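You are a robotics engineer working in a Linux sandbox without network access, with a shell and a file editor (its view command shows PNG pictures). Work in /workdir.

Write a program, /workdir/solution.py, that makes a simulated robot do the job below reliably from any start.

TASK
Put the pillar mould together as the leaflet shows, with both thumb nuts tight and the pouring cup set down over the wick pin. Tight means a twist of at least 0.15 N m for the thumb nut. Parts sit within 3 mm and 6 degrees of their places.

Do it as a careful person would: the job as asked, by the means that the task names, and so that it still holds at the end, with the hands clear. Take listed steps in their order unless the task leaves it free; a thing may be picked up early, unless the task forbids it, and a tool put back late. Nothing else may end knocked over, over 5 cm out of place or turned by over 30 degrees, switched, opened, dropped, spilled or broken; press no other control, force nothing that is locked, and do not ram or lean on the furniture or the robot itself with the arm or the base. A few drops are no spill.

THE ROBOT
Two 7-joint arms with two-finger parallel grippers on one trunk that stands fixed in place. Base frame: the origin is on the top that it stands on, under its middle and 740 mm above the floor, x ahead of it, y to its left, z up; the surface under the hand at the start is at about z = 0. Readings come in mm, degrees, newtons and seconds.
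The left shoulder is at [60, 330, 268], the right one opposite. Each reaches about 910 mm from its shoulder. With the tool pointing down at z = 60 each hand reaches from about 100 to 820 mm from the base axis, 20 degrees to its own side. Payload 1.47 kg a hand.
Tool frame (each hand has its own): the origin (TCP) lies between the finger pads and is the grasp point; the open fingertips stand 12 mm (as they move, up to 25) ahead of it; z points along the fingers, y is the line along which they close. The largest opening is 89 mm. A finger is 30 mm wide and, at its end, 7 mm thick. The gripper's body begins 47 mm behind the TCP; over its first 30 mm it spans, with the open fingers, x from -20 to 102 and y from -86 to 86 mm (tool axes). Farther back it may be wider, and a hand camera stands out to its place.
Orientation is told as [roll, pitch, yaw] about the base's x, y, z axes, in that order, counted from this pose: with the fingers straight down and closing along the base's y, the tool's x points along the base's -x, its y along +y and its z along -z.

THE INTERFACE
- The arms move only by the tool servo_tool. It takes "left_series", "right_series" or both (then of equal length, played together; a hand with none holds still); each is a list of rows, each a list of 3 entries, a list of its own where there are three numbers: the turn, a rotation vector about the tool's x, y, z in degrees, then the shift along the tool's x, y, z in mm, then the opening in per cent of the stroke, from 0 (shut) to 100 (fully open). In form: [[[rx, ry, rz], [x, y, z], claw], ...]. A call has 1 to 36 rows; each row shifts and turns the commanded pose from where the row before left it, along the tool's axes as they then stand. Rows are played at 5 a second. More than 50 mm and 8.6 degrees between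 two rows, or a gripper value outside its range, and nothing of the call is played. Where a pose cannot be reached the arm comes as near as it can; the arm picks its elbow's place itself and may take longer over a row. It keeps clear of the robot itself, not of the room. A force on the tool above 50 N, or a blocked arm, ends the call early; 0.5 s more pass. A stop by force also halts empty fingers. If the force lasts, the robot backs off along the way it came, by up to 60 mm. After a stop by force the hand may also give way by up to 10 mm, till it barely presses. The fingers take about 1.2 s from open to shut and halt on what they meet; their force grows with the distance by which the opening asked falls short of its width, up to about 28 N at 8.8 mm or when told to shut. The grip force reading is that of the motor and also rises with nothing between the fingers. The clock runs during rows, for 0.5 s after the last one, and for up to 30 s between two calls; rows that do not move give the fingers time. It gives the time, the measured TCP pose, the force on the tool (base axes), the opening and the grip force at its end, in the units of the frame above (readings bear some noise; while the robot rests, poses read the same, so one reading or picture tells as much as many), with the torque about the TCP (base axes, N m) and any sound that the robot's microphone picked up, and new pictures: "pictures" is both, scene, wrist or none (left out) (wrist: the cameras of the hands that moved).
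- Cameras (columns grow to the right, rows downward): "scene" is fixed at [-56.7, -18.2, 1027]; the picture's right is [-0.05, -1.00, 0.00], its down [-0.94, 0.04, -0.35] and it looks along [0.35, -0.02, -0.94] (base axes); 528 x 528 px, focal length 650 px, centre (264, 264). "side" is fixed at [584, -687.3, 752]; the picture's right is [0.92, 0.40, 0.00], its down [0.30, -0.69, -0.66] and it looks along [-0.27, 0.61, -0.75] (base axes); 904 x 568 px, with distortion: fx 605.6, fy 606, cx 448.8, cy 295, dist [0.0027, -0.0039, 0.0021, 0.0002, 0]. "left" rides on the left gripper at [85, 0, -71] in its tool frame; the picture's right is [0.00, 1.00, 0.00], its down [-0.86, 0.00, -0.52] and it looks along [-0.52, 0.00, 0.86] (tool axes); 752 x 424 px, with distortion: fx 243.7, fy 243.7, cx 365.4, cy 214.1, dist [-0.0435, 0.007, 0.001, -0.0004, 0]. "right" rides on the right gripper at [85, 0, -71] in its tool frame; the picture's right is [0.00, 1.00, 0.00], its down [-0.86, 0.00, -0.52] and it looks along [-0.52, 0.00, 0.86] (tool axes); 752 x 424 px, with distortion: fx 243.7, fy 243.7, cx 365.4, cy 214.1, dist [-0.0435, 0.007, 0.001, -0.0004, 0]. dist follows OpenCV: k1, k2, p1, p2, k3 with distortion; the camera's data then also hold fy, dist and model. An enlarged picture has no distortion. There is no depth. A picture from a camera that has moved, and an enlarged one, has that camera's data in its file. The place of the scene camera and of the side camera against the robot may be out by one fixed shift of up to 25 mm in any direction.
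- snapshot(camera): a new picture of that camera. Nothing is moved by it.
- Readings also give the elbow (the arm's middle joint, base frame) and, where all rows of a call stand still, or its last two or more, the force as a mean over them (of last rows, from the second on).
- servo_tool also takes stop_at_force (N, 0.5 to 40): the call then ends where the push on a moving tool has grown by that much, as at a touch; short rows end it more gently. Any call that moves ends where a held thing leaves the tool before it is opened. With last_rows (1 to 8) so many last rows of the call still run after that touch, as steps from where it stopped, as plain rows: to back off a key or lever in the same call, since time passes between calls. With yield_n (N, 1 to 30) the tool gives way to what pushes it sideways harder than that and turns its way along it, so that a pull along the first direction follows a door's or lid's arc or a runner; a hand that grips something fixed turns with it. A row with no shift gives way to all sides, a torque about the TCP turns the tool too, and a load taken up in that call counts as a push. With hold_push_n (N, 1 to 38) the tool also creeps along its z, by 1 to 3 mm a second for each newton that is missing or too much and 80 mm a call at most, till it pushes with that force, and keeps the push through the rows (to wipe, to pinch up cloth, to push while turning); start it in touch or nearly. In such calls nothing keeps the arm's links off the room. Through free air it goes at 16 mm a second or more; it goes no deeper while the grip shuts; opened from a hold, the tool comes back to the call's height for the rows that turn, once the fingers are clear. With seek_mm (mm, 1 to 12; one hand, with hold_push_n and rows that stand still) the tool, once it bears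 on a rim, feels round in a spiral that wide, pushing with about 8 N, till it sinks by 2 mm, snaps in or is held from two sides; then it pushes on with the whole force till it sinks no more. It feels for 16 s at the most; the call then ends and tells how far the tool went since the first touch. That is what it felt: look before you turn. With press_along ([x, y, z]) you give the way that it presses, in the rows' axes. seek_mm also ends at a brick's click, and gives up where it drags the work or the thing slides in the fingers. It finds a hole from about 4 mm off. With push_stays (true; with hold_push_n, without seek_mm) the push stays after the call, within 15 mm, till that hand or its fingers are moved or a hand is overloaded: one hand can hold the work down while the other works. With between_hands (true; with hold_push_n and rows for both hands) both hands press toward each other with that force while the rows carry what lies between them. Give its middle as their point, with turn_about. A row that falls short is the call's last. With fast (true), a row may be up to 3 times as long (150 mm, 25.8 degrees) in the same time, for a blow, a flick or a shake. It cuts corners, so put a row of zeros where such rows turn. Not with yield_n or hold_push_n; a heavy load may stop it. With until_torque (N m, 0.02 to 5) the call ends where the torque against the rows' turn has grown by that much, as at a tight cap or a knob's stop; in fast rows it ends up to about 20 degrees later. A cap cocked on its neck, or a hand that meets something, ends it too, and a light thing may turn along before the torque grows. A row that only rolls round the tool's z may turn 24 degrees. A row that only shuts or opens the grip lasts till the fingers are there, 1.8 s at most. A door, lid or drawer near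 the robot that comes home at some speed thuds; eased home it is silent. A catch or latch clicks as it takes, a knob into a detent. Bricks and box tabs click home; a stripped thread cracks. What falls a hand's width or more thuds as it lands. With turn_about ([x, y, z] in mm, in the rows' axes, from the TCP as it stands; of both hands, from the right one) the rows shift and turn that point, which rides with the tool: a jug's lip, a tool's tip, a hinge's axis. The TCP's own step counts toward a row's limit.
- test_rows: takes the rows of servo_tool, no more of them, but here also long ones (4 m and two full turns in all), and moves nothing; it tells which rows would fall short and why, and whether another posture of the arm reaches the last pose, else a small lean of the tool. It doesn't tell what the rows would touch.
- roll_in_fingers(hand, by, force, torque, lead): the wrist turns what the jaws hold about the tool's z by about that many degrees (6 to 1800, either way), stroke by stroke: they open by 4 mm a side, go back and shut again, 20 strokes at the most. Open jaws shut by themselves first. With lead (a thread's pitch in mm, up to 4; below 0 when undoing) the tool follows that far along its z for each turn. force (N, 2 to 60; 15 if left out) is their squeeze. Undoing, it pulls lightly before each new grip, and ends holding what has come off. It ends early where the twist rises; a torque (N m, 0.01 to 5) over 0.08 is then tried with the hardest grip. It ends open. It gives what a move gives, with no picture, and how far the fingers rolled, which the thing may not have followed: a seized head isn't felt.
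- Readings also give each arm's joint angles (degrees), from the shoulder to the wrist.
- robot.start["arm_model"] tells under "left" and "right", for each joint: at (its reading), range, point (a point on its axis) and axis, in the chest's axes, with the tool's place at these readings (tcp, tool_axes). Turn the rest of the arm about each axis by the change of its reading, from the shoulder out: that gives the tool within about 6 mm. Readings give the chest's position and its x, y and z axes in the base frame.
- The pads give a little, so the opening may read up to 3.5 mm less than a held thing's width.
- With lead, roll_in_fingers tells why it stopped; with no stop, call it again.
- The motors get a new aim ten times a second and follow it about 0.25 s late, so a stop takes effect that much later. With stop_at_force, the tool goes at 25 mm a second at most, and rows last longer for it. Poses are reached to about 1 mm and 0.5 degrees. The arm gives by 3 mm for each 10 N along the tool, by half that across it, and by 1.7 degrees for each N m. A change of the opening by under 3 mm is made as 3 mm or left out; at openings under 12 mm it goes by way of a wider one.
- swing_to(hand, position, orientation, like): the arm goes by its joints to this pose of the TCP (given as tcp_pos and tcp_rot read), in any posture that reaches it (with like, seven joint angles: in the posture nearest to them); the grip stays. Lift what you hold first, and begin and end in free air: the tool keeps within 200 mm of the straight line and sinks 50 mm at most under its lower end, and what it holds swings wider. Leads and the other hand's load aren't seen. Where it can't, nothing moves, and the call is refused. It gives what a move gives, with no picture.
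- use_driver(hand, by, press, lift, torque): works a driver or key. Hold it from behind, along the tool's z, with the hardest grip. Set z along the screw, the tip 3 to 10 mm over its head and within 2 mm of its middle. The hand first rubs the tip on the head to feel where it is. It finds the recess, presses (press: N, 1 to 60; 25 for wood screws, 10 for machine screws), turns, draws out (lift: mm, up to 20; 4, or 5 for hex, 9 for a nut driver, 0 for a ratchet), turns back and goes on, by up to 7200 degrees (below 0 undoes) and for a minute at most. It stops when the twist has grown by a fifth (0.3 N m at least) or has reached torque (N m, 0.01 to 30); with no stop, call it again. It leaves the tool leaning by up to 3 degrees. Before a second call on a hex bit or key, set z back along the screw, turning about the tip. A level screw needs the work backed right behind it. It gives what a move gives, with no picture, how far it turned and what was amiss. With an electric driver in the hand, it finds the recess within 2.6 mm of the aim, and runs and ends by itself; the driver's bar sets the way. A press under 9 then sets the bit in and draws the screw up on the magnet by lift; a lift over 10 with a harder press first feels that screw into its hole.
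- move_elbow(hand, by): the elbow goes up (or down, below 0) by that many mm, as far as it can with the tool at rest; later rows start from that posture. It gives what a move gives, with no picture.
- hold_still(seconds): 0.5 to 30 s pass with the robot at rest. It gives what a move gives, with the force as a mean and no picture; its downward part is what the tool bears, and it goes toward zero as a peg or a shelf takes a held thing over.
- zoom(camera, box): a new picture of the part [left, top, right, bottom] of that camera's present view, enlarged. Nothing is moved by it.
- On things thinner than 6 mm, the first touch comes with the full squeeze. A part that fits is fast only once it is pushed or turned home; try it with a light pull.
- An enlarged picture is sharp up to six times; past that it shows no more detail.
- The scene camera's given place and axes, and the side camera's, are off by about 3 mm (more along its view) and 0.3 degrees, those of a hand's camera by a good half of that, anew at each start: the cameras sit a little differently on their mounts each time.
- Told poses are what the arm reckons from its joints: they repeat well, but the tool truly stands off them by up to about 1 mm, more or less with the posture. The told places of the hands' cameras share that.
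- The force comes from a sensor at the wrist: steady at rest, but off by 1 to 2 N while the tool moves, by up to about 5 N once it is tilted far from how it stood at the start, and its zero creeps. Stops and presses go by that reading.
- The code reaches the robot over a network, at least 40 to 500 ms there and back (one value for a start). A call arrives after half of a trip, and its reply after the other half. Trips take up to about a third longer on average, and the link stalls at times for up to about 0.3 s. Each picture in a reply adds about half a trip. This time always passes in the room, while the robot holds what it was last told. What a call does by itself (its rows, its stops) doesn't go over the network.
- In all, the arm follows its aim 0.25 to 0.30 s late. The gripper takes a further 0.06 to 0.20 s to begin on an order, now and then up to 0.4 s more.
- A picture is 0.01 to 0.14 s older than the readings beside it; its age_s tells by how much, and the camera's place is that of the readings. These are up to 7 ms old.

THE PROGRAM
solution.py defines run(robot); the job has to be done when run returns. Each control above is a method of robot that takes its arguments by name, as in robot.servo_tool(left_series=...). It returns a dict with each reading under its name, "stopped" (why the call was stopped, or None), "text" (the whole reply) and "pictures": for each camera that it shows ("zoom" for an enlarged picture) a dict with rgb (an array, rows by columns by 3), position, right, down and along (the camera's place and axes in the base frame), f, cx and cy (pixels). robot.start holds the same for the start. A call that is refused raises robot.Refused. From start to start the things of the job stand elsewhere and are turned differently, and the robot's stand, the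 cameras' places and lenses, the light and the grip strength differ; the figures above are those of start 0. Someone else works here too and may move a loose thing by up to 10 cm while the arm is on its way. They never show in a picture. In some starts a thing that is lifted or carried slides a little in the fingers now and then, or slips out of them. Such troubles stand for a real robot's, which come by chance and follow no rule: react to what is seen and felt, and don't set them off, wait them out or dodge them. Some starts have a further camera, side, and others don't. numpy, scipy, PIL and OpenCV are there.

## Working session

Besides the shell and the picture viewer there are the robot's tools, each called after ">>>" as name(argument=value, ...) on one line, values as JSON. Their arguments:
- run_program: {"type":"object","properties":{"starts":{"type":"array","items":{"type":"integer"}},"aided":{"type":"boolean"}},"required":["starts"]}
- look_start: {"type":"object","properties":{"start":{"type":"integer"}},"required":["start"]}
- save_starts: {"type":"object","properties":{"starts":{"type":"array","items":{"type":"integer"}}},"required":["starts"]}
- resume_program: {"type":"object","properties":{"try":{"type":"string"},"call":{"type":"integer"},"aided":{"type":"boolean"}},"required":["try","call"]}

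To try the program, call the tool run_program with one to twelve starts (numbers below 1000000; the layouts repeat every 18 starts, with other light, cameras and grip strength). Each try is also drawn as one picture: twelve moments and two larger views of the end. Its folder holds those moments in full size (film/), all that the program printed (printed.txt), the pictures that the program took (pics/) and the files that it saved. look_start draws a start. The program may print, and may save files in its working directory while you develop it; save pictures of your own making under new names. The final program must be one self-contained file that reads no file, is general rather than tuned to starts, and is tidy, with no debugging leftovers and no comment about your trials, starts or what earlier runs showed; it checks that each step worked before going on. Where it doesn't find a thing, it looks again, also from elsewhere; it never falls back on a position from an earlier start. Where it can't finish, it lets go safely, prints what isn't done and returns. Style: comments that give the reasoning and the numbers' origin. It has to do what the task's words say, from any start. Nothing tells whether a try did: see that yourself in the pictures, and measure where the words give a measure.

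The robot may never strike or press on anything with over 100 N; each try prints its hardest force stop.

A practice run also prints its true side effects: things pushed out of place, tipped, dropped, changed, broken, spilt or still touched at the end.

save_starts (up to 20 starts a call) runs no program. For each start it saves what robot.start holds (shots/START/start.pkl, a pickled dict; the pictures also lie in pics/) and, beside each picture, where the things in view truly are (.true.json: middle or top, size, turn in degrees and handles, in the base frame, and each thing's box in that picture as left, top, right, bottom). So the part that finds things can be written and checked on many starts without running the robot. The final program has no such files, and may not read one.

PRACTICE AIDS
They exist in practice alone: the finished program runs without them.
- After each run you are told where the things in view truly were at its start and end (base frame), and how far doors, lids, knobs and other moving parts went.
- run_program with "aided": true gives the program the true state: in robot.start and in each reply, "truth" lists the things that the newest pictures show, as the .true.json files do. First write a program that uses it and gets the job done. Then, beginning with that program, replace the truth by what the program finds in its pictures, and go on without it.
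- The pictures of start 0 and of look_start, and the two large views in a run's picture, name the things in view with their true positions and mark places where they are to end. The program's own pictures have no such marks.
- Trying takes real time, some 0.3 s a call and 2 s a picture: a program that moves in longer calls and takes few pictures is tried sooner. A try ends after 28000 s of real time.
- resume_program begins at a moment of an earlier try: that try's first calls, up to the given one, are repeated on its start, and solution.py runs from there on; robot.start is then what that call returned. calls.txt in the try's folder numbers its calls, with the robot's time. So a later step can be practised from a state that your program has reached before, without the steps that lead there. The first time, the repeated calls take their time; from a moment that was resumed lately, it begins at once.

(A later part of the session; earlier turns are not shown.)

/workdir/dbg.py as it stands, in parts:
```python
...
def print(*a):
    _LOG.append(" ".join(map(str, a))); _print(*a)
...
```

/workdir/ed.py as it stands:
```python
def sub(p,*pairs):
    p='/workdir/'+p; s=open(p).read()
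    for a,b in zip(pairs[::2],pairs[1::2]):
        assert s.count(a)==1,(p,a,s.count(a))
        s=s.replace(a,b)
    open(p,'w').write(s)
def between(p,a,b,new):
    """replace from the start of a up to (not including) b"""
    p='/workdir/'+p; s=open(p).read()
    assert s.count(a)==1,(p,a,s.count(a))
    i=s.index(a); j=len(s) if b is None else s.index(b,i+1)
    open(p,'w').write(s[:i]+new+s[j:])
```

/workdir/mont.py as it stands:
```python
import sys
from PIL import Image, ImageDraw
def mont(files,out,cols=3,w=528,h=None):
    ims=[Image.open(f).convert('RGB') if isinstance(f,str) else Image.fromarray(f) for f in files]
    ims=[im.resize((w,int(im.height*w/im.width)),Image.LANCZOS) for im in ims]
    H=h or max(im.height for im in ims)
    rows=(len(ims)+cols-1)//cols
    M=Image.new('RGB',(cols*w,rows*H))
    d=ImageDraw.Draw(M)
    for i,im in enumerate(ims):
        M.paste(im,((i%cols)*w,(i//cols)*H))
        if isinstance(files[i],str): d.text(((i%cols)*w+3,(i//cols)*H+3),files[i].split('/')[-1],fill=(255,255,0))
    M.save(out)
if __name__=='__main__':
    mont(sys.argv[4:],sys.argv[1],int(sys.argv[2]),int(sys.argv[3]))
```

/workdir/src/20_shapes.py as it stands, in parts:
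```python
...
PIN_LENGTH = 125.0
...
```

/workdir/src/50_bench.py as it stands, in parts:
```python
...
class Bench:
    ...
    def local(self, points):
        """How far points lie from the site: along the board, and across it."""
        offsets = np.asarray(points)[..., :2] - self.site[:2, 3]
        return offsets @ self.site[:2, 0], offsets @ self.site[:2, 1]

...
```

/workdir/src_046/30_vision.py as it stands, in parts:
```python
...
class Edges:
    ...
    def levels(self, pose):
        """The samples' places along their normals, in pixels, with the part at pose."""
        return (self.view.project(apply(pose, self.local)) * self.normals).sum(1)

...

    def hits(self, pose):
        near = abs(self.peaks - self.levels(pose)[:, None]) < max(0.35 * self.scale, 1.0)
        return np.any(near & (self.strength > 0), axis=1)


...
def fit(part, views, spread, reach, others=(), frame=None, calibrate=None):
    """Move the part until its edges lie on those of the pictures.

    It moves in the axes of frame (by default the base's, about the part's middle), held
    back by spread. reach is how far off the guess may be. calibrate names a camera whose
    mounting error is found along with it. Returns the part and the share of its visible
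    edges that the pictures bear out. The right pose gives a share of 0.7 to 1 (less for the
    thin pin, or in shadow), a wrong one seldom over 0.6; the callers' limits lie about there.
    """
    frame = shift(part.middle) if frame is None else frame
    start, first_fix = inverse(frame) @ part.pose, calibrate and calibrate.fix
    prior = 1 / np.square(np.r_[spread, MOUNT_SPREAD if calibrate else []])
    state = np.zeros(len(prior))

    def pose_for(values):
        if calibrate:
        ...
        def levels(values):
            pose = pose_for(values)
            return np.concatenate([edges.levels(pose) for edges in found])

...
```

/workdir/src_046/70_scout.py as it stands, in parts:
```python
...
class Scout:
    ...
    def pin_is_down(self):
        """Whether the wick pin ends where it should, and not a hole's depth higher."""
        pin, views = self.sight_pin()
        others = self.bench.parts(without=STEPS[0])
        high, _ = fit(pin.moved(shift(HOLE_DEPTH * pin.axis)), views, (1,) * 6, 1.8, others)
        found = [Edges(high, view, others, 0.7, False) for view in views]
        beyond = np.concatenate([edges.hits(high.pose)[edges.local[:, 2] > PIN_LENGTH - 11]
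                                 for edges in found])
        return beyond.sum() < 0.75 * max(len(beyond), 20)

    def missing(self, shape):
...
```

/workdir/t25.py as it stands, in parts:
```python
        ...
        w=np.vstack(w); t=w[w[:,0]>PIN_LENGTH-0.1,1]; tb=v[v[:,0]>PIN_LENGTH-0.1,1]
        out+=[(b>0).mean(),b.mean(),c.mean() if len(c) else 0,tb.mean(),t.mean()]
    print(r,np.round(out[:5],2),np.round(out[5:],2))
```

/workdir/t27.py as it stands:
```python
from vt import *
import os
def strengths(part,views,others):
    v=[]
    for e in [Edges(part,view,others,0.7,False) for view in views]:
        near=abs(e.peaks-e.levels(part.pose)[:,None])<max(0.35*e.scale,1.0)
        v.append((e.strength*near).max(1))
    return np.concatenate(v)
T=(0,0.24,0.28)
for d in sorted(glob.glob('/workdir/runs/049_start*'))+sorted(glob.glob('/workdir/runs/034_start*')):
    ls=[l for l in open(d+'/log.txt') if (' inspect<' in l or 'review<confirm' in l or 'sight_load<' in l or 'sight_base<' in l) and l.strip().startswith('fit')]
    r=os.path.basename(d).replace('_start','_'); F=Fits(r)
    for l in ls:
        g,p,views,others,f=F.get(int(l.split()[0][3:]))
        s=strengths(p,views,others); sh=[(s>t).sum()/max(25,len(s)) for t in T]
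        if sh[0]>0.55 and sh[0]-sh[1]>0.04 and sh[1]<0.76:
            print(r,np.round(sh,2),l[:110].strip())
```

```bash
cd /workdir && grep -n -A14 "fit74 " runs/049_start134/log.txt | cut -c1-170; echo; grep -n "thumb nut" runs/049_start134/log.txt | head -30 | cut -c1-170; cat runs/049_start134/printed.txt | head; echo; grep -n "thumb nut" runs/034_start123/log.txt | head -60 | cut -c1-150 | tail -32
```

```text
271:   fit74 inspect<tighten thumb nut (313.91,-24.98,122.74) yaw -90.14 tilt 0.56 share 0.82 moved (0.6,0.0,0.8) (0.3,-0.4,0.0)
272-   STAGING thumb nut (450.14,-307.97,19.54) yaw -0.36 tilt 167.24 -> right w25.4 c2.3 thumb nut (413.45,-315.01,23.24) yaw 43.46 tilt 90.00 cpu 4
273-#315 t599 swing<swing_along L (440.0,400.6,399.9) (0.1,-0.1,-180.0) F(0.2,-0.2,-0.5) Tz0.0 w39.6 q[-9, -16, -1, 105, 0, 91, -10]
274-#316 t604 swing<swing_along R (451.0,-307.9,195.7) (-0.1,0.1,20.0) F(-0.2,0.2,0.1) Tz0.0 w56.4 q[1, -13, 2, 136, 0, 57, 163]
275-   fit76 review<confirm thumb nut (452.22,-306.62,19.77) yaw -0.04 tilt 179.91 share 0.74 moved (2.1,1.4,0.2) (-0.0,-0.1,0.0)
276-   fit77 review<confirm thumb nut (451.88,-306.00,20.18) yaw 1.33 tilt 170.36 share 0.72 moved (1.7,2.0,0.6) (6.0,-10.0,1.9)
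277-#319 t612 swing<swing_along R (450.2,-308.3,194.8) (0.0,0.0,-40.0) F(-0.3,-0.1,0.0) Tz0.01 w56.4 q[7, -13, -3, 136, -1, 57, -136]
278-#322 t617 swing<swing_along R (450.2,-307.7,195.0) (-0.2,0.0,-180.0) F(-0.3,0.0,0.0) Tz0.01 w56.4 q[2, -13, 1, 136, 1, 57, 3]
279-#325 t622 swing<swing_along R (450.1,-307.9,195.3) (-0.1,-0.2,60.0) F(-0.2,0.1,-0.1) Tz0.01 w56.4 q[0, -13, 3, 136, 1, 56, 122]
280-   fit78 SEARCH thumb nut at (450,-308,40) r69 3 views 11 guesses cpu 2.6 truth []
281-   fit79 examine<doubt thumb nut (449.66,-307.28,21.09) yaw -0.05 tilt 179.94 share 0.49 moved (-2.6,-0.7,1.3) (0.0,-0.0,-0.0)
282-   fit80 examine<doubt thumb nut (450.81,-307.53,26.74) yaw 0.07 tilt 175.48 share 0.41 moved (-1.4,-0.9,7.0) (2.3,4.0,0.0)
283-   fit81 examine<doubt thumb nut (449.84,-307.44,15.68) yaw 119.98 tilt 0.15 share 0.66 moved (-1.0,0.3,-0.3) (-0.1,-0.1,-0.0)
284-   fit82 examine<doubt thumb nut (449.95,-307.46,15.79) yaw 119.98 tilt 1.95 share 0.66 moved (-0.9,0.3,-0.2) (-0.3,-1.9,-0.0)
285-   fit83 examine<doubt thumb nut (449.75,-308.60,16.37) yaw 161.42 tilt 30.93 share 0.48 moved (-1.1,-0.8,-2.3) (12.8,-6.2,1.6)

27:   fit9 by_colour [ 450.83 -307.15] thumb nut (450.14,-307.97,19.54) yaw -0.36 tilt 167.24 score 0.83
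29:   NOTED glimpse<find_coloured thumb nut (450.14,-307.97,19.54) yaw -0.36 tilt 167.24 truth []
30:   fit11 by_colour [434.18  57.4 ] thumb nut (433.86,57.76,17.25) yaw -0.00 tilt 0.04 score 0.79
32:   NOTED glimpse<find_coloured thumb nut (433.86,57.76,17.25) yaw -0.00 tilt 0.04 truth []
33:   fit13 by_colour [281.65 289.66] thumb nut (269.58,280.68,21.61) yaw -54.21 tilt 90.06 score 0.48
220:   fit61 review<confirm thumb nut (433.77,57.57,17.41) yaw 0.02 tilt 0.15 share 0.91 moved (-0.1,-0.2,0.2) (-0.1,0.0,0.0)
225:   fit62 review<confirm thumb nut (434.01,57.18,16.22) yaw 0.03 tilt 0.19 share 0.89 moved (0.2,-0.4,-1.2) (-0.2,0.1,0.0)
234:   fit63 sight_load<sight thumb nut (314.04,-25.79,175.24) yaw 0.09 tilt 0.18 share 0.94 moved (-0.0,0.0,-0.0) (0.2,0.2,0.0)
238:   fit65 sight_load<sight thumb nut (312.95,-24.64,146.76) yaw 0.09 tilt 0.30 share 0.94 moved (0.0,-0.0,-0.0) (0.1,0.1,0.0)
249:   fit68 inspect<fit_part thumb nut (313.22,-25.21,128.09) yaw 0.01 tilt 1.06 share 0.93 moved (-0.4,-0.0,-0.4) (-0.7,0.9,-0.0)
271:   fit74 inspect<tighten thumb nut (313.91,-24.98,122.74) yaw -90.14 tilt 0.56 share 0.82 moved (0.6,0.0,0.8) (0.3,-0.4,0.0)
272:   STAGING thumb nut (450.14,-307.97,19.54) yaw -0.36 tilt 167.24 -> right w25.4 c2.3 thumb nut (413.45,-315.01,23.24) yaw 43.46 tilt 90.00 cpu 4
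275:   fit76 review<confirm thumb nut (452.22,-306.62,19.77) yaw -0.04 tilt 179.91 share 0.74 moved (2.1,1.4,0.2) (-0.0,-0.1,0.0)
276:   fit77 review<confirm thumb nut (451.88,-306.00,20.18) yaw 1.33 tilt 170.36 share 0.72 moved (1.7,2.0,0.6) (6.0,-10.0,1.9)
280:   fit78 SEARCH thumb nut at (450,-308,40) r69 3 views 11 guesses cpu 2.6 truth []
281:   fit79 examine<doubt thumb nut (449.66,-307.28,21.09) yaw -0.05 tilt 179.94 share 0.49 moved (-2.6,-0.7,1.3) (0.0,-0.0,-0.0)
282:   fit80 examine<doubt thumb nut (450.81,-307.53,26.74) yaw 0.07 tilt 175.48 share 0.41 moved (-1.4,-0.9,7.0) (2.3,4.0,0.0)
283:   fit81 examine<doubt thumb nut (449.84,-307.44,15.68) yaw 119.98 tilt 0.15 share 0.66 moved (-1.0,0.3,-0.3) (-0.1,-0.1,-0.0)
284:   fit82 examine<doubt thumb nut (449.95,-307.46,15.79) yaw 119.98 tilt 1.95 share 0.66 moved (-0.9,0.3,-0.2) (-0.3,-1.9,-0.0)
285:   fit83 examine<doubt thumb nut (449.75,-308.60,16.37) yaw 161.42 tilt 30.93 share 0.48 moved (-1.1,-0.8,-2.3) (12.8,-6.2,1.6)
286:   fit84 examine<doubt thumb nut (448.54,-307.18,20.80) yaw 84.53 tilt 90.05 share 0.34 moved (-2.3,0.6,-0.7) (0.0,0.1,4.5)
287:   fit85 examine<doubt thumb nut (448.04,-307.01,21.99) yaw 79.63 tilt 147.50 share 0.48 moved (-2.8,0.8,0.5) (9.8,56.7,-0.6)
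288:   fit86 examine<doubt thumb nut (449.22,-308.55,26.09) yaw 158.93 tilt 161.73 share 0.42 moved (-1.6,-0.8,4.8) (-25.7,7.8,-1.5)
289:   fit87 examine<doubt thumb nut (449.85,-307.47,15.95) yaw 59.97 tilt 179.86 share 0.46 moved (-1.0,0.3,-0.1) (-0.0,-0.1,-0.0)
290:   fit88 examine<doubt thumb nut (449.53,-308.43,28.46) yaw 60.00 tilt 173.34 share 0.43 moved (-1.3,-0.7,12.5) (6.2,-2.5,0.1)
291:   fit89 examine<doubt thumb nut (451.39,-307.41,16.30) yaw -102.52 tilt 40.56 share 0.49 moved (-1.5,0.6,-3.3) (0.4,24.4,1.7)
292:   fit90 examine<doubt thumb nut (448.79,-308.59,24.20) yaw -22.02 tilt 160.66 share 0.40 moved (-1.1,-0.4,5.7) (-24.1,43.1,2.1)
293:   fit91 examine<doubt thumb nut (452.36,-303.78,17.09) yaw -31.05 tilt 90.01 share 0.47 moved (0.9,1.1,-1.6) (0.0,-0.0,0.5)
294:   fit92 examine<doubt thumb nut (451.73,-305.06,16.08) yaw -37.69 tilt 62.37 share 0.45 moved (0.3,-0.2,-2.6) (-12.6,6.6,-3.6)
295:   fit93 examine<doubt thumb nut (451.78,-307.99,23.42) yaw 80.36 tilt 156.80 share 0.42 moved (-0.5,0.5,3.2) (-16.1,-28.5,3.2)
The mould is put together, both nuts are tight and the cup is on.
cpu 55 pictures 118 calls 464

360:   fit103 examine<doubt thumb nut (465.15,-246.23,20.42) yaw 105.14 tilt 89.98 share 0.38 moved (-2.4,-1.4,-1.0) (0.0,-0.0,5.1)
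361:   fit104 examine<doubt thumb nut (465.98,-246.03,21.51) yaw 99.38 tilt 140.00 share 0.44 moved (-1.6,-1.2,0.1) (-9.2,49.2,-1.0)
362:   fit105 examine<doubt thumb nut (467.35,-247.03,26.14) yaw 159.12 tilt 160.41 share 0.48 moved (-0.2,-2.2,4.8) (-24.5,7.2,-1.3)
363:   fit106 examine<doubt thumb nut (467.80,-245.77,15.85) yaw 0.02 tilt 179.89 share 0.48 moved (0.2,-0.9,-0.2) (-0.1,-0.1,0.0)
364:   fit107 examine<doubt thumb nut (467.57,-246.85,25.86) yaw -0.75 tilt 162.40 share 0.44 moved (0.0,-2.0,9.9) (16.4,-6.3,0.2)
365:   fit108 examine<doubt thumb nut (466.16,-246.22,22.38) yaw -42.78 tilt 149.76 share 0.44 moved (0.0,0.1,3.1) (-9.4,33.0,5.8)
366:   fit109 examine<doubt thumb nut (467.21,-245.03,24.93) yaw -146.46 tilt 160.68 share 0.44 moved (0.5,-0.9,3.4) (34.7,7.2,7.9)
367:   fit110 examine<doubt thumb nut (467.98,-241.90,18.16) yaw 9.10 tilt 90.03 share 0.41 moved (0.0,1.7,0.3) (0.0,0.0,-0.3)
368:   fit111 examine<doubt thumb nut (467.94,-244.37,17.12) yaw 7.05 tilt 40.91 share 0.45 moved (-0.0,-0.7,-0.8) (-29.1,-4.4,0.7)
369:   fit112 examine<doubt thumb nut (469.72,-241.96,17.69) yaw -19.36 tilt 89.96 share 0.42 moved (0.6,1.2,0.3) (-0.0,0.0,-1.6)
370:   fit113 examine<doubt thumb nut (469.17,-243.22,17.47) yaw -17.21 tilt 57.18 share 0.44 moved (0.0,-0.0,0.1) (-21.2,7.3,2.6)
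371:   fit114 examine<doubt thumb nut (470.14,-247.25,17.25) yaw -152.02 tilt 60.42 share 0.44 moved (0.6,0.6,-2.1) (4.3,4.9,1.1)
372:   fit115 examine<doubt thumb nut (466.96,-243.94,22.04) yaw -110.14 tilt 146.01 share 0.44 moved (0.9,0.3,2.0) (25.7,24.4,-1.4)
376:   fit116 SEARCH thumb nut at (468,-246,16) r44 3 views 11 guesses cpu 2.8 truth []
377:   fit117 examine<doubt thumb nut (467.93,-246.19,15.57) yaw 160.00 tilt 0.01 share 0.86 moved (-0.1,-0.5,0.0) (0.0,-0.0,-0.0)
378:   fit118 examine<doubt thumb nut (467.95,-246.19,15.47) yaw 60.01 tilt 0.07 share 0.84 moved (0.2,0.0,-0.5) (0.1,-0.0,0.0)
379:   fit119 examine<doubt thumb nut (467.96,-246.18,15.46) yaw 60.00 tilt 0.29 share 0.84 moved (0.2,0.0,-0.5) (0.3,-0.1,-0.0)
380:   fit120 examine<doubt thumb nut (467.78,-244.92,16.60) yaw 18.83 tilt 27.43 share 0.61 moved (-0.0,1.3,-2.1) (-16.1,-7.3,-1.4)
381:   fit121 examine<doubt thumb nut (471.10,-245.55,21.63) yaw -78.99 tilt 90.13 share 0.51 moved (3.3,0.7,0.2) (0.0,-0.1,1.0)
382:   fit122 examine<doubt thumb nut (471.24,-245.59,23.86) yaw -77.27 tilt 103.69 share 0.52 moved (3.5,0.6,2.4) (2.4,-13.5,2.8)
383:   fit123 examine<doubt thumb nut (467.52,-247.28,25.60) yaw 176.48 tilt 162.06 share 0.60 moved (-0.3,-1.1,4.3) (-28.2,-4.9,-4.9)
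384:   fit124 examine<doubt thumb nut (467.93,-246.15,15.52) yaw 39.99 tilt 179.94 share 0.62 moved (0.1,0.1,-0.5) (0.1,-0.0,-0.0)
385:   fit125 examine<doubt thumb nut (468.27,-246.20,19.14) yaw 40.22 tilt 171.70 share 0.65 moved (0.5,0.0,3.1) (1.0,-8.2,-0.1)
386:   fit126 examine<doubt thumb nut (467.37,-247.47,25.44) yaw 5.35 tilt 159.93 share 0.61 moved (-0.1,0.3,4.4) (-32.2,21.6,1.4)
387:   fit127 examine<doubt thumb nut (467.71,-247.19,16.84) yaw 124.60 tilt 29.71 share 0.65 moved (0.6,-0.2,-2.0) (16.8,-11.1,1.6)
388:   fit128 examine<doubt thumb nut (470.80,-247.93,19.58) yaw -120.11 tilt 89.91 share 0.53 moved (0.4,-0.2,1.6) (0.0,0.1,-3.4)
389:   fit129 examine<doubt thumb nut (469.99,-247.76,17.37) yaw -121.98 tilt 57.38 share 0.57 moved (-0.4,-0.0,-0.6) (5.0,13.0,-4.1)
390:   fit130 examine<doubt thumb nut (468.63,-247.93,17.49) yaw 170.32 tilt 41.72 share 0.58 moved (0.5,0.1,-2.8) (13.1,3.3,0.1)
391:   fit131 examine<doubt thumb nut (467.20,-245.26,25.41) yaw -146.07 tilt 162.17 share 0.59 moved (-0.2,-0.5,4.3) (30.0,10.4,4.5)
392:   fit132 examine<doubt thumb nut (469.06,-245.00,23.15) yaw -163.15 tilt 161.87 share 0.57 moved (0.6,-1.0,2.0) (38.8,-16.8,4.7)
393:   fit133 examine<doubt thumb nut (467.93,-246.19,15.58) yaw 160.00 tilt 0.02 share 0.86 moved (0.0,-0.0,0.0) (-0.0,-0.0,-0.0)
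394:   NOTED examine<doubt thumb nut (467.93,-246.19,15.58) yaw 160.00 tilt 0.02 truth []
```

```bash
cd /workdir && python3 vt.py 49_134 76,77 && cp v/f.png v/f1.png && python3 vt.py 34_117 61,62 && cp v/f.png v/f2.png && python3 -c "
import cv2,numpy as np
a=cv2.imread('v/f1.png');b=cv2.imread('v/f2.png')
w=max(a.shape[1],b.shape[1])
im=np.vstack([np.pad(i,((0,0),(0,w-i.shape[1]),(0,0))) for i in (a,b)])
s=1100/max(im.shape[:2]); cv2.imwrite('v/f.png',cv2.resize(im,None,fx=s,fy=s,interpolation=cv2.INTER_AREA))"
```

```text
(no output)
```

View /workdir/v/f.png

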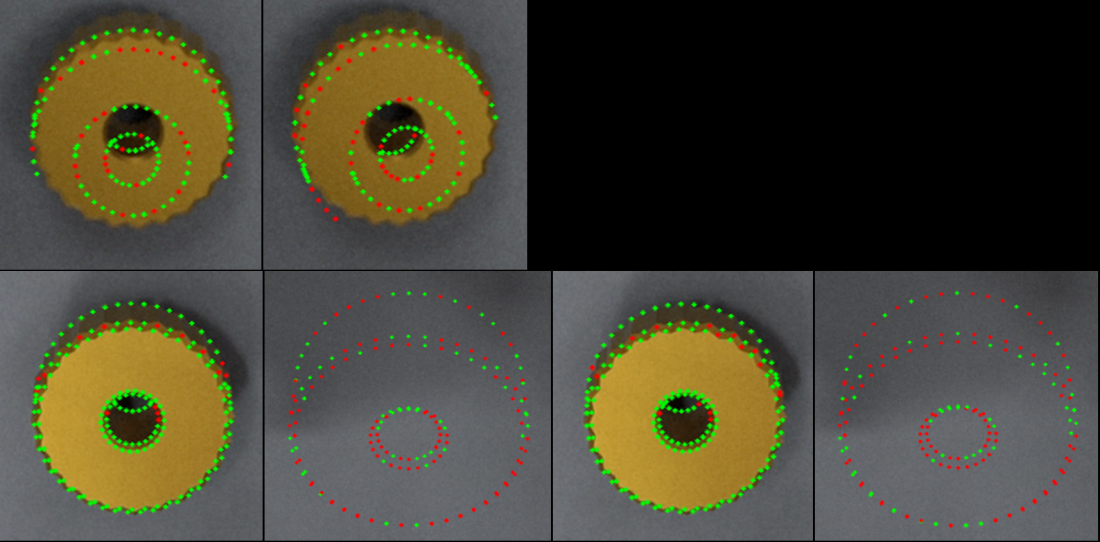

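```bash
cd /workdir && sed -i "s/^T=.*/T=(0,0.35,0.3)/; s/if sh\[0\]>0.55 and sh\[0\]-sh\[1\]>0.04 and sh\[1\]<0.76:/if sh[0]>0.55 and sh[0]-sh[1]>0.04 and sh[1]<0.74:/; s/'sight_base<' in l)/'sight_base<' in l or 'recognise' in l or 'find_' in l or 'calibrate' in l or 'sight_pin' in l)/" t27.py && timeout 575 python3 t27.py | cut -c1-125 | awk '{k=$1 $7 $8; c[k]++; if (c[k]<=2) print}'
```

```text
049_126 [0.7  0.65 0.67] fit188 sight_pin<fit_part wick pin (363.84,-70.48,74.50) yaw -0.00 tilt 1.39 share 0.70 moved (-0.0,
049_126 [0.7  0.64 0.67] fit190 sight_pin<fit_part wick pin (363.86,-70.79,74.48) yaw 0.01 tilt 1.46 share 0.70 moved (-0.0,-
049_126 [0.79 0.64 0.7 ] fit223 sight_pin<pin_is_down wick pin (365.66,-71.33,74.45) yaw 0.03 tilt 2.34 share 0.81 moved (0.0
049_126 [0.6  0.37 0.4 ] fit229 sight_pin<pin_is_down wick pin (361.20,-71.58,74.46) yaw -0.04 tilt 2.26 share 0.63 moved (-0
049_127 [0.6  0.52 0.54] fit96 sight_pin<fit_part wick pin (361.08,30.12,74.48) yaw 0.00 tilt 0.93 share 0.61 moved (-0.0,0.0
049_127 [0.6  0.53 0.55] fit98 sight_pin<fit_part wick pin (361.07,30.14,74.49) yaw 0.00 tilt 0.95 share 0.60 moved (-0.0,0.0
049_127 [0.55 0.47 0.5 ] fit116 sight_pin<fit_part wick pin (360.28,31.71,74.44) yaw 0.02 tilt 2.24 share 0.54 moved (-0.0,-0
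049_127 [0.61 0.35 0.43] fit119 sight_load<sight pouring cup (362.31,31.25,182.79) yaw 90.30 tilt 0.71 share 0.61 moved (-1.5
049_128 [0.73 0.68 0.68] fit94 review<confirm thumb nut (355.68,-239.28,12.83) yaw 49.27 tilt 0.04 share 0.73 moved (2.5,-0.3
049_128 [0.64 0.44 0.48] fit125 sight_pin<fit_part wick pin (315.65,79.29,74.47) yaw 0.02 tilt 2.24 share 0.61 moved (0.0,-0.
049_128 [0.6  0.52 0.55] fit130 sight_pin<fit_part wick pin (315.64,80.45,74.47) yaw -0.01 tilt 2.14 share 0.60 moved (0.0,0.
049_129 [0.6  0.44 0.5 ] fit93 sight_pin<fit_part wick pin (364.16,80.33,74.49) yaw -0.00 tilt 0.96 share 0.62 moved (-0.0,-0
049_129 [0.75 0.61 0.66] fit94 sight_pin<fit_part wick pin (361.00,79.77,74.46) yaw -0.01 tilt 1.97 share 0.78 moved (-0.0,-0
049_129 [0.6  0.44 0.52] fit95 sight_pin<fit_part wick pin (364.56,80.04,74.48) yaw 0.00 tilt 1.33 share 0.67 moved (-0.0,0.0
049_129 [0.73 0.65 0.7 ] fit98 sight_pin<fit_part wick pin (364.36,78.10,74.46) yaw 0.03 tilt 2.22 share 0.69 moved (-0.0,-0.
049_129 [0.64 0.6  0.6 ] fit137 sight_pin<pin_is_down wick pin (362.25,80.18,74.50) yaw 0.01 tilt 1.17 share 0.71 moved (-0.0
049_130 [0.57 0.49 0.51] fit114 sight_pin<fit_part wick pin (363.00,79.94,74.51) yaw -0.00 tilt 0.83 share 0.57 moved (0.0,-0
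049_130 [0.55 0.47 0.49] fit115 sight_pin<fit_part wick pin (363.00,79.94,74.51) yaw 0.01 tilt 0.83 share 0.57 moved (-0.0,-0
049_132 [0.71 0.57 0.58] fit36 sight_load<sight mould half (377.28,-119.68,83.10) yaw -89.84 tilt 0.67 share 0.70 moved (0.0,
049_132 [0.72 0.58 0.59] fit37 sight_load<sight mould half (377.38,-119.68,83.09) yaw -89.83 tilt 0.86 share 0.72 moved (-0.0
049_132 [0.6  0.5  0.53] fit201 sight_pin<fit_part wick pin (362.58,-122.01,74.48) yaw -0.02 tilt 1.58 share 0.45 moved (0.0,
049_132 [0.64 0.49 0.56] fit218 sight_pin<pin_is_down wick pin (364.58,-120.53,74.51) yaw 0.01 tilt 1.25 share 0.68 moved (0.
049_132 [0.68 0.41 0.5 ] fit224 sight_pin<pin_is_down wick pin (362.19,-120.92,74.50) yaw -0.01 tilt 1.29 share 0.74 moved (-
049_133 [0.77 0.72 0.73] fit103 inspect<fit_part top plate (362.95,-69.62,111.01) yaw -89.90 tilt 0.83 share 0.77 moved (0.1,
049_133 [0.64 0.59 0.6 ] fit180 sight_pin<fit_part wick pin (363.79,-70.50,74.50) yaw 0.00 tilt 0.79 share 0.66 moved (-0.0,0
049_133 [0.77 0.73 0.75] fit182 sight_pin<fit_part wick pin (365.28,-70.03,74.45) yaw -0.00 tilt 2.09 share 0.91 moved (-0.0,
049_133 [0.62 0.56 0.58] fit185 sight_pin<fit_part wick pin (363.83,-70.49,74.51) yaw 0.01 tilt 0.82 share 0.65 moved (-0.0,0
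049_134 [0.77 0.52 0.6 ] fit76 review<confirm thumb nut (452.22,-306.62,19.77) yaw -0.04 tilt 179.91 share 0.74 moved (2.1,1.
049_134 [0.72 0.46 0.52] fit77 review<confirm thumb nut (451.88,-306.00,20.18) yaw 1.33 tilt 170.36 share 0.72 moved (1.7,2.0
049_134 [0.57 0.4  0.45] fit145 sight_pin<fit_part wick pin (316.56,29.91,74.47) yaw 0.01 tilt 2.23 share 0.59 moved (0.0,-0.
049_134 [0.65 0.53 0.55] fit148 sight_pin<fit_part wick pin (315.26,29.25,74.50) yaw 0.01 tilt 1.37 share 0.64 moved (0.0,-0.
049_134 [0.61 0.49 0.5 ] fit187 sight_pin<pin_is_down wick pin (312.68,31.37,74.49) yaw 0.01 tilt 1.49 share 0.65 moved (-0.0
049_134 [0.6  0.41 0.5 ] fit194 sight_pin<pin_is_down wick pin (315.27,33.15,74.46) yaw -0.04 tilt 2.83 share 0.67 moved (0.0
049_135 [0.57 0.48 0.5 ] fit106 sight_pin<fit_part wick pin (360.34,29.13,74.46) yaw -0.02 tilt 2.39 share 0.59 moved (-0.0,-
049_135 [0.58 0.42 0.48] fit131 sight_pin<pin_is_down wick pin (364.42,30.47,74.50) yaw -0.01 tilt 1.36 share 0.60 moved (0.0
049_135 [0.67 0.57 0.6 ] fit132 sight_pin<pin_is_down wick pin (361.81,29.50,74.50) yaw -0.01 tilt 1.19 share 0.67 moved (-0.
049_135 [0.57 0.49 0.51] fit135 sight_pin<pin_is_down wick pin (363.04,28.59,74.51) yaw -0.00 tilt 1.20 share 0.58 moved (-0.
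049_135 [0.57 0.35 0.4 ] fit136 sight_pin<pin_is_down wick pin (363.43,28.68,74.51) yaw 0.02 tilt 1.17 share 0.50 moved (-0.0
049_136 [0.57 0.49 0.52] fit187 sight_pin<fit_part wick pin (363.91,30.17,74.50) yaw -0.00 tilt 0.71 share 0.71 moved (0.0,0.
049_136 [0.57 0.49 0.54] fit192 sight_pin<fit_part wick pin (363.92,30.17,74.51) yaw 0.00 tilt 0.73 share 0.71 moved (-0.0,0.
049_136 [0.6  0.46 0.5 ] fit226 sight_pin<pin_is_down wick pin (361.09,31.34,74.49) yaw -0.01 tilt 1.22 share 0.64 moved (-0.
049_136 [0.6  0.44 0.5 ] fit227 sight_pin<pin_is_down wick pin (364.52,30.32,74.45) yaw 0.04 tilt 2.42 share 0.60 moved (0.0,
049_137 [0.62 0.52 0.54] fit132 sight_pin<pin_is_down wick pin (314.56,29.44,74.47) yaw 0.02 tilt 2.20 share 0.63 moved (0.0,
049_137 [0.65 0.51 0.58] fit134 sight_pin<pin_is_down wick pin (312.36,29.45,74.52) yaw -0.00 tilt 0.74 share 0.61 moved (0.0
049_137 [0.56 0.49 0.5 ] fit142 sight_pin<pin_is_down wick pin (314.57,31.23,74.48) yaw -0.03 tilt 2.25 share 0.58 moved (0.0
049_137 [0.67 0.4  0.5 ] fit145 sight_pin<pin_is_down wick pin (313.11,27.73,74.46) yaw 0.04 tilt 2.43 share 0.67 moved (-0.0
049_139 [0.78 0.73 0.75] fit54 sight_load<sight top plate (363.19,-120.34,142.91) yaw 90.53 tilt 0.03 share 0.79 moved (0.0,0
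049_139 [0.73 0.68 0.7 ] fit57 inspect<fit_part top plate (363.54,-119.96,111.32) yaw 90.46 tilt 0.14 share 0.72 moved (0.3,-
049_139 [0.58 0.54 0.54] fit98 sight_pin<fit_part wick pin (364.46,-120.26,74.51) yaw -0.00 tilt 0.93 share 0.60 moved (0.0,-
049_139 [0.66 0.59 0.65] fit101 sight_pin<fit_part wick pin (361.71,-121.25,74.46) yaw -0.02 tilt 1.76 share 0.63 moved (0.0,
034_113 [0.68 0.64 0.65] fit110 sight_load<sight top plate (362.52,80.83,144.05) yaw 90.25 tilt 0.23 share 0.63 moved (-0.7,-
034_113 [0.56 0.49 0.51] fit164 sight_pin<fit_part wick pin (363.17,80.14,74.47) yaw 0.00 tilt 1.18 share 0.57 moved (0.0,-0.
034_113 [0.56 0.5  0.52] fit171 sight_pin<fit_part wick pin (363.37,78.91,74.44) yaw 0.04 tilt 1.82 share 0.61 moved (0.0,-0.
034_114 [0.66 0.57 0.58] fit104 sight_pin<fit_part wick pin (363.33,-121.63,74.46) yaw 0.02 tilt 1.42 share 0.72 moved (-0.0,
034_114 [0.57 0.47 0.51] fit106 sight_pin<fit_part wick pin (363.63,-122.10,74.46) yaw 0.04 tilt 1.94 share 0.63 moved (-0.0,
034_115 [0.61 0.55 0.58] fit50 sight_load<sight top plate (363.04,-70.90,169.77) yaw -90.10 tilt 0.22 share 0.60 moved (-0.6,
034_115 [0.56 0.52 0.53] fit102 review<recognise thumb nut (506.84,-37.00,23.33) yaw -61.34 tilt 36.44 share 0.54 moved (0.2,
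034_115 [0.66 0.54 0.6 ] fit153 sight_pin<fit_part wick pin (365.08,-71.31,74.48) yaw 0.02 tilt 1.75 share 0.66 moved (0.0,0.
034_115 [0.6  0.47 0.51] fit154 sight_pin<fit_part wick pin (360.56,-68.86,74.43) yaw 0.06 tilt 2.95 share 0.61 moved (-0.0,0
034_115 [0.61 0.52 0.56] fit158 sight_pin<fit_part wick pin (364.58,-71.03,74.50) yaw 0.02 tilt 1.23 share 0.62 moved (0.0,0.
034_115 [0.68 0.55 0.6 ] fit163 sight_pin<fit_part wick pin (365.84,-69.63,74.46) yaw -0.03 tilt 2.42 share 0.66 moved (0.0,0
034_115 [0.6  0.37 0.4 ] fit217 sight_pin<pin_is_down wick pin (364.92,-70.87,74.47) yaw 0.01 tilt 1.35 share 0.62 moved (-0.
034_116 [0.83 0.72 0.77] fit16 review<confirm wick pin (364.08,180.95,74.50) yaw 0.03 tilt 0.40 share 0.82 moved (0.3,0.0,0.0
034_116 [0.56 0.51 0.52] fit99 sight_pin<fit_part wick pin (314.36,28.86,74.48) yaw 0.01 tilt 1.24 share 0.62 moved (-0.0,-0.
034_116 [0.57 0.5  0.5 ] fit100 sight_pin<fit_part wick pin (312.45,28.61,74.49) yaw -0.01 tilt 1.14 share 0.58 moved (0.0,0.
034_116 [0.57 0.4  0.4 ] fit181 sight_pin<pin_is_down wick pin (310.78,30.50,74.45) yaw 0.03 tilt 2.21 share 0.59 moved (-0.0
034_117 [0.65 0.46 0.49] fit61 review<confirm thumb nut (465.07,-258.05,18.20) yaw 0.01 tilt 0.09 share 0.65 moved (0.1,0.2,0
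034_117 [0.63 0.46 0.47] fit62 review<confirm thumb nut (464.94,-257.84,18.30) yaw 0.01 tilt 1.99 share 0.64 moved (-0.0,0.4,
034_117 [0.78 0.71 0.76] fit135 sight_pin<fit_part wick pin (361.20,29.51,74.52) yaw -0.00 tilt 1.17 share 0.76 moved (0.0,0.
034_117 [0.74 0.66 0.7 ] fit136 sight_pin<fit_part wick pin (363.75,30.18,74.48) yaw -0.01 tilt 1.27 share 0.76 moved (-0.0,0
034_117 [0.72 0.67 0.7 ] fit137 sight_pin<fit_part wick pin (360.17,29.28,74.46) yaw -0.01 tilt 2.12 share 0.70 moved (-0.0,0
034_117 [0.77 0.71 0.74] fit140 sight_pin<fit_part wick pin (361.21,29.51,74.52) yaw -0.00 tilt 1.16 share 0.78 moved (0.0,0.
034_118 [0.76 0.7  0.72] fit23 inspect<fit_part wick pin (363.25,30.66,74.50) yaw -30.05 tilt 0.77 share 0.73 moved (-0.2,-0.
034_118 [0.67 0.36 0.43] fit78 sight_load<sight thumb nut (362.91,-25.54,175.16) yaw 0.07 tilt 0.30 share 0.70 moved (-0.5,0.
034_118 [0.59 0.46 0.5 ] fit117 sight_pin<fit_part wick pin (364.79,29.72,74.47) yaw 0.01 tilt 1.84 share 0.56 moved (0.0,0.0
034_118 [0.58 0.52 0.53] fit118 sight_pin<fit_part wick pin (361.08,29.44,74.48) yaw -0.02 tilt 1.63 share 0.60 moved (0.0,0.
034_118 [0.64 0.44 0.5 ] fit151 sight_pin<pin_is_down wick pin (360.17,29.22,74.46) yaw -0.02 tilt 2.28 share 0.66 moved (-0.
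034_119 [0.62 0.56 0.58] fit41 sight_load<sight mould half (299.80,29.72,208.55) yaw 90.24 tilt 0.16 share 0.62 moved (0.6,-0
034_119 [0.77 0.72 0.73] fit58 review<confirm top plate (352.67,-189.99,21.37) yaw 90.12 tilt 0.29 share 0.77 moved (0.0,0.7,
034_119 [0.77 0.73 0.73] fit59 review<confirm top plate (352.67,-190.00,21.36) yaw 90.12 tilt 0.36 share 0.77 moved (0.0,0.7,
034_119 [0.61 0.52 0.53] fit104 sight_pin<fit_part wick pin (311.86,28.47,74.49) yaw -0.01 tilt 1.17 share 0.60 moved (-0.0,0
034_119 [0.56 0.44 0.49] fit106 sight_pin<fit_part wick pin (311.11,28.01,74.45) yaw -0.03 tilt 1.97 share 0.54 moved (0.0,0.
034_119 [0.63 0.52 0.53] fit119 review<confirm pouring cup (435.76,338.02,24.54) yaw 0.03 tilt 0.16 share 0.63 moved (-0.0,-0
034_119 [0.63 0.52 0.53] fit120 review<confirm pouring cup (435.75,338.01,24.52) yaw 0.02 tilt 0.24 share 0.63 moved (-0.0,-0
034_120 [0.63 0.53 0.55] fit90 sight_pin<fit_part wick pin (362.35,80.71,74.52) yaw -0.00 tilt 0.47 share 0.63 moved (-0.0,0.
034_120 [0.61 0.57 0.58] fit91 sight_pin<fit_part wick pin (364.27,80.82,74.47) yaw 0.01 tilt 1.72 share 0.62 moved (-0.0,-0.
034_120 [0.56 0.47 0.5 ] fit133 sight_pin<pin_is_down wick pin (362.21,82.31,74.49) yaw 0.00 tilt 1.17 share 0.57 moved (-0.0
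034_121 [0.69 0.63 0.64] fit83 review<confirm top plate (402.17,-340.61,23.08) yaw 89.87 tilt 0.40 share 0.69 moved (-0.5,-0.
034_121 [0.67 0.63 0.64] fit84 review<confirm top plate (402.06,-340.38,22.33) yaw 89.70 tilt 2.40 share 0.67 moved (-0.6,-0.
034_121 [0.66 0.53 0.58] fit163 sight_pin<fit_part wick pin (361.87,-119.52,74.50) yaw 0.00 tilt 0.48 share 0.67 moved (0.0,0
034_121 [0.71 0.62 0.64] fit164 sight_pin<fit_part wick pin (362.96,-121.15,74.48) yaw 0.02 tilt 1.31 share 0.75 moved (0.0,-
034_121 [0.72 0.68 0.7 ] fit172 sight_pin<fit_part wick pin (360.70,-122.08,74.46) yaw -0.05 tilt 2.27 share 0.72 moved (0.0,
034_121 [0.73 0.68 0.7 ] fit180 sight_pin<fit_part wick pin (360.69,-122.20,74.46) yaw -0.03 tilt 2.36 share 0.73 moved (-0.0
034_121 [0.58 0.46 0.5 ] fit202 sight_pin<pin_is_down wick pin (361.90,-121.86,74.49) yaw 0.02 tilt 1.39 share 0.61 moved (-0
034_122 [0.55 0.41 0.45] fit186 sight_pin<fit_part wick pin (310.60,80.06,74.46) yaw -0.02 tilt 2.14 share 0.56 moved (0.0,-0
034_122 [0.62 0.45 0.52] fit190 sight_pin<fit_part wick pin (315.14,79.46,74.45) yaw 0.04 tilt 2.37 share 0.62 moved (0.0,-0.
034_122 [0.67 0.58 0.6 ] fit217 sight_pin<pin_is_down wick pin (311.64,80.03,74.49) yaw -0.01 tilt 1.28 share 0.58 moved (-0.
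034_122 [0.65 0.58 0.6 ] fit219 sight_pin<pin_is_down wick pin (311.63,80.02,74.49) yaw -0.01 tilt 1.30 share 0.60 moved (0.0
034_123 [0.79 0.74 0.75] fit16 review<confirm wick pin (362.72,229.88,74.49) yaw 90.03 tilt 0.08 share 0.79 moved (0.2,0.2,-0
034_123 [0.7  0.65 0.66] fit33 review<confirm mould half (149.71,14.11,17.51) yaw -15.37 tilt 89.83 share 0.71 moved (0.2,1.5
034_123 [0.75 0.63 0.64] fit42 review<recognise thumb nut (468.72,-245.40,24.64) yaw 0.01 tilt 179.96 share 0.74 moved (0.7,0
034_123 [0.78 0.7  0.71] fit43 review<recognise thumb nut (468.55,-245.63,23.70) yaw -0.10 tilt 174.82 share 0.77 moved (0.6,
034_123 [0.63 0.47 0.5 ] fit45 review<recognise thumb nut (466.60,-243.82,23.18) yaw -0.19 tilt 173.98 share 0.63 moved (-1.4
034_123 [0.59 0.47 0.53] fit155 sight_pin<fit_part wick pin (313.11,80.57,74.51) yaw 0.00 tilt 0.33 share 0.57 moved (0.0,-0.
034_123 [0.61 0.46 0.5 ] fit206 sight_pin<pin_is_down wick pin (313.51,77.33,74.44) yaw 0.03 tilt 2.34 share 0.60 moved (0.0,
034_124 [0.6  0.47 0.51] fit122 sight_pin<pin_is_down wick pin (311.60,-19.50,74.47) yaw 0.01 tilt 1.25 share 0.56 moved (-0.
034_124 [0.62 0.49 0.54] fit123 sight_pin<pin_is_down wick pin (315.07,-20.85,74.44) yaw 0.02 tilt 2.14 share 0.55 moved (0.0
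```

```bash
cd /workdir && cp -r src src_049 && cat > e.py <<'EOF'
from ed import sub
sub('src/30_vision.py',
'''    def hits(self, pose):
        near = abs(self.peaks - self.levels(pose)[:, None]) < max(0.35 * self.scale, 1.0)
        return np.any(near & (self.strength > 0), axis=1)
''',
'''    def hits(self, pose, least=0.3):
        """Which samples lie on an edge of at least that strength; grain seldom peaks at 0.3."""
        near = abs(self.peaks - self.levels(pose)[:, None]) < max(0.35 * self.scale, 1.0)
        return np.any(near & (self.strength > least), axis=1)
''',
'a wrong one seldom over 0.6; the callers\' limits lie about there.',
'a wrong one seldom over 0.5; the callers\' limits lie between.')
sub('src/70_scout.py',
'''        beyond = np.concatenate([edges.hits(high.pose)[edges.local[:, 2] > PIN_LENGTH - 11]
                                 for edges in found])
        return beyond.sum() < 0.75 * max(len(beyond), 20)
''',
'''        # The bright pin has clear edges; the faint ones of the things behind it do not count.
        beyond = np.concatenate([edges.hits(high.pose, 0.7)[edges.local[:, 2] > PIN_LENGTH - 11]
                                 for edges in found])
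        return beyond.sum() < 0.55 * max(len(beyond), 20)
''')
EOF
python3 e.py && sed -i 's/out+=\[(b>0).mean(),b.mean(),c.mean() if len(c) else 0,tb.mean(),t.mean()\]/out+=[(b>0.5).mean(),(b>0.7).mean(),(b>0.9).mean(),b.mean(),len(b)]/' t25.py && timeout 560 python3 t25.py > o1.txt; python3 - <<'EOF'
import re,numpy as np
R=np.array([[float(x) for x in re.findall(r'[\d.]+',l.split(' ',1)[1])] for l in open('/workdir/o1.txt')])
print(len(R)); print('min',R.min(0)); print('max',R.max(0)); print(np.sort(R[:,1])[-6:],np.sort(R[:,6])[:6])
EOF
```

```text
37
min [ 0.    0.    0.    0.1  54.    0.76  0.74  0.72  1.24 54.  ]
max [ 0.3   0.2   0.19  0.46 54.    1.    1.    1.    1.98 54.  ]
[0.17 0.19 0.19 0.19 0.19 0.2 ] [0.74 0.81 0.81 0.81 0.83 0.83]
```

```bash
cd /workdir && sed -i 's/return beyond.sum() < 0.55 \* max/return beyond.sum() < 0.5 * max/' src/70_scout.py && ./build.sh dbg && cat chk.py | head -40 && cat D
```

```text
2691 lines
"""python3 chk.py RUN : setbacks and timing per start from the logs"""
import sys,glob,re
for r in sys.argv[1:]:
  for d in sorted(glob.glob(f'runs/{int(r):03d}_start*'),key=lambda d:int(d.split('start')[1])):
    L=open(d+'/log.txt').read().split('\n')
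    print(d[5:],'refused',sum('REFUSED' in l for l in L),'doubts',sum('NOTED examine<doubt' in l for l in L),'staging',sum('STAGING' in l for l in L),'STOP',[l.split('STOP')[1][:40] for l in L if 'STOP' in l and 'rose to' not in l and 'strokes' not in l][:4])
#!/bin/bash
# D '{"top plate":1}' over_mould stop_after : build with forced drops
cd /workdir; sed -i "s/^DROPS = .*/DROPS = $1/; s/^OVER_MOULD = .*/OVER_MOULD = ${2:-0.5}/; s/^STOP_AFTER = .*/STOP_AFTER = ${3:-99}/" drop.py; ./build.sh dbg drop
```

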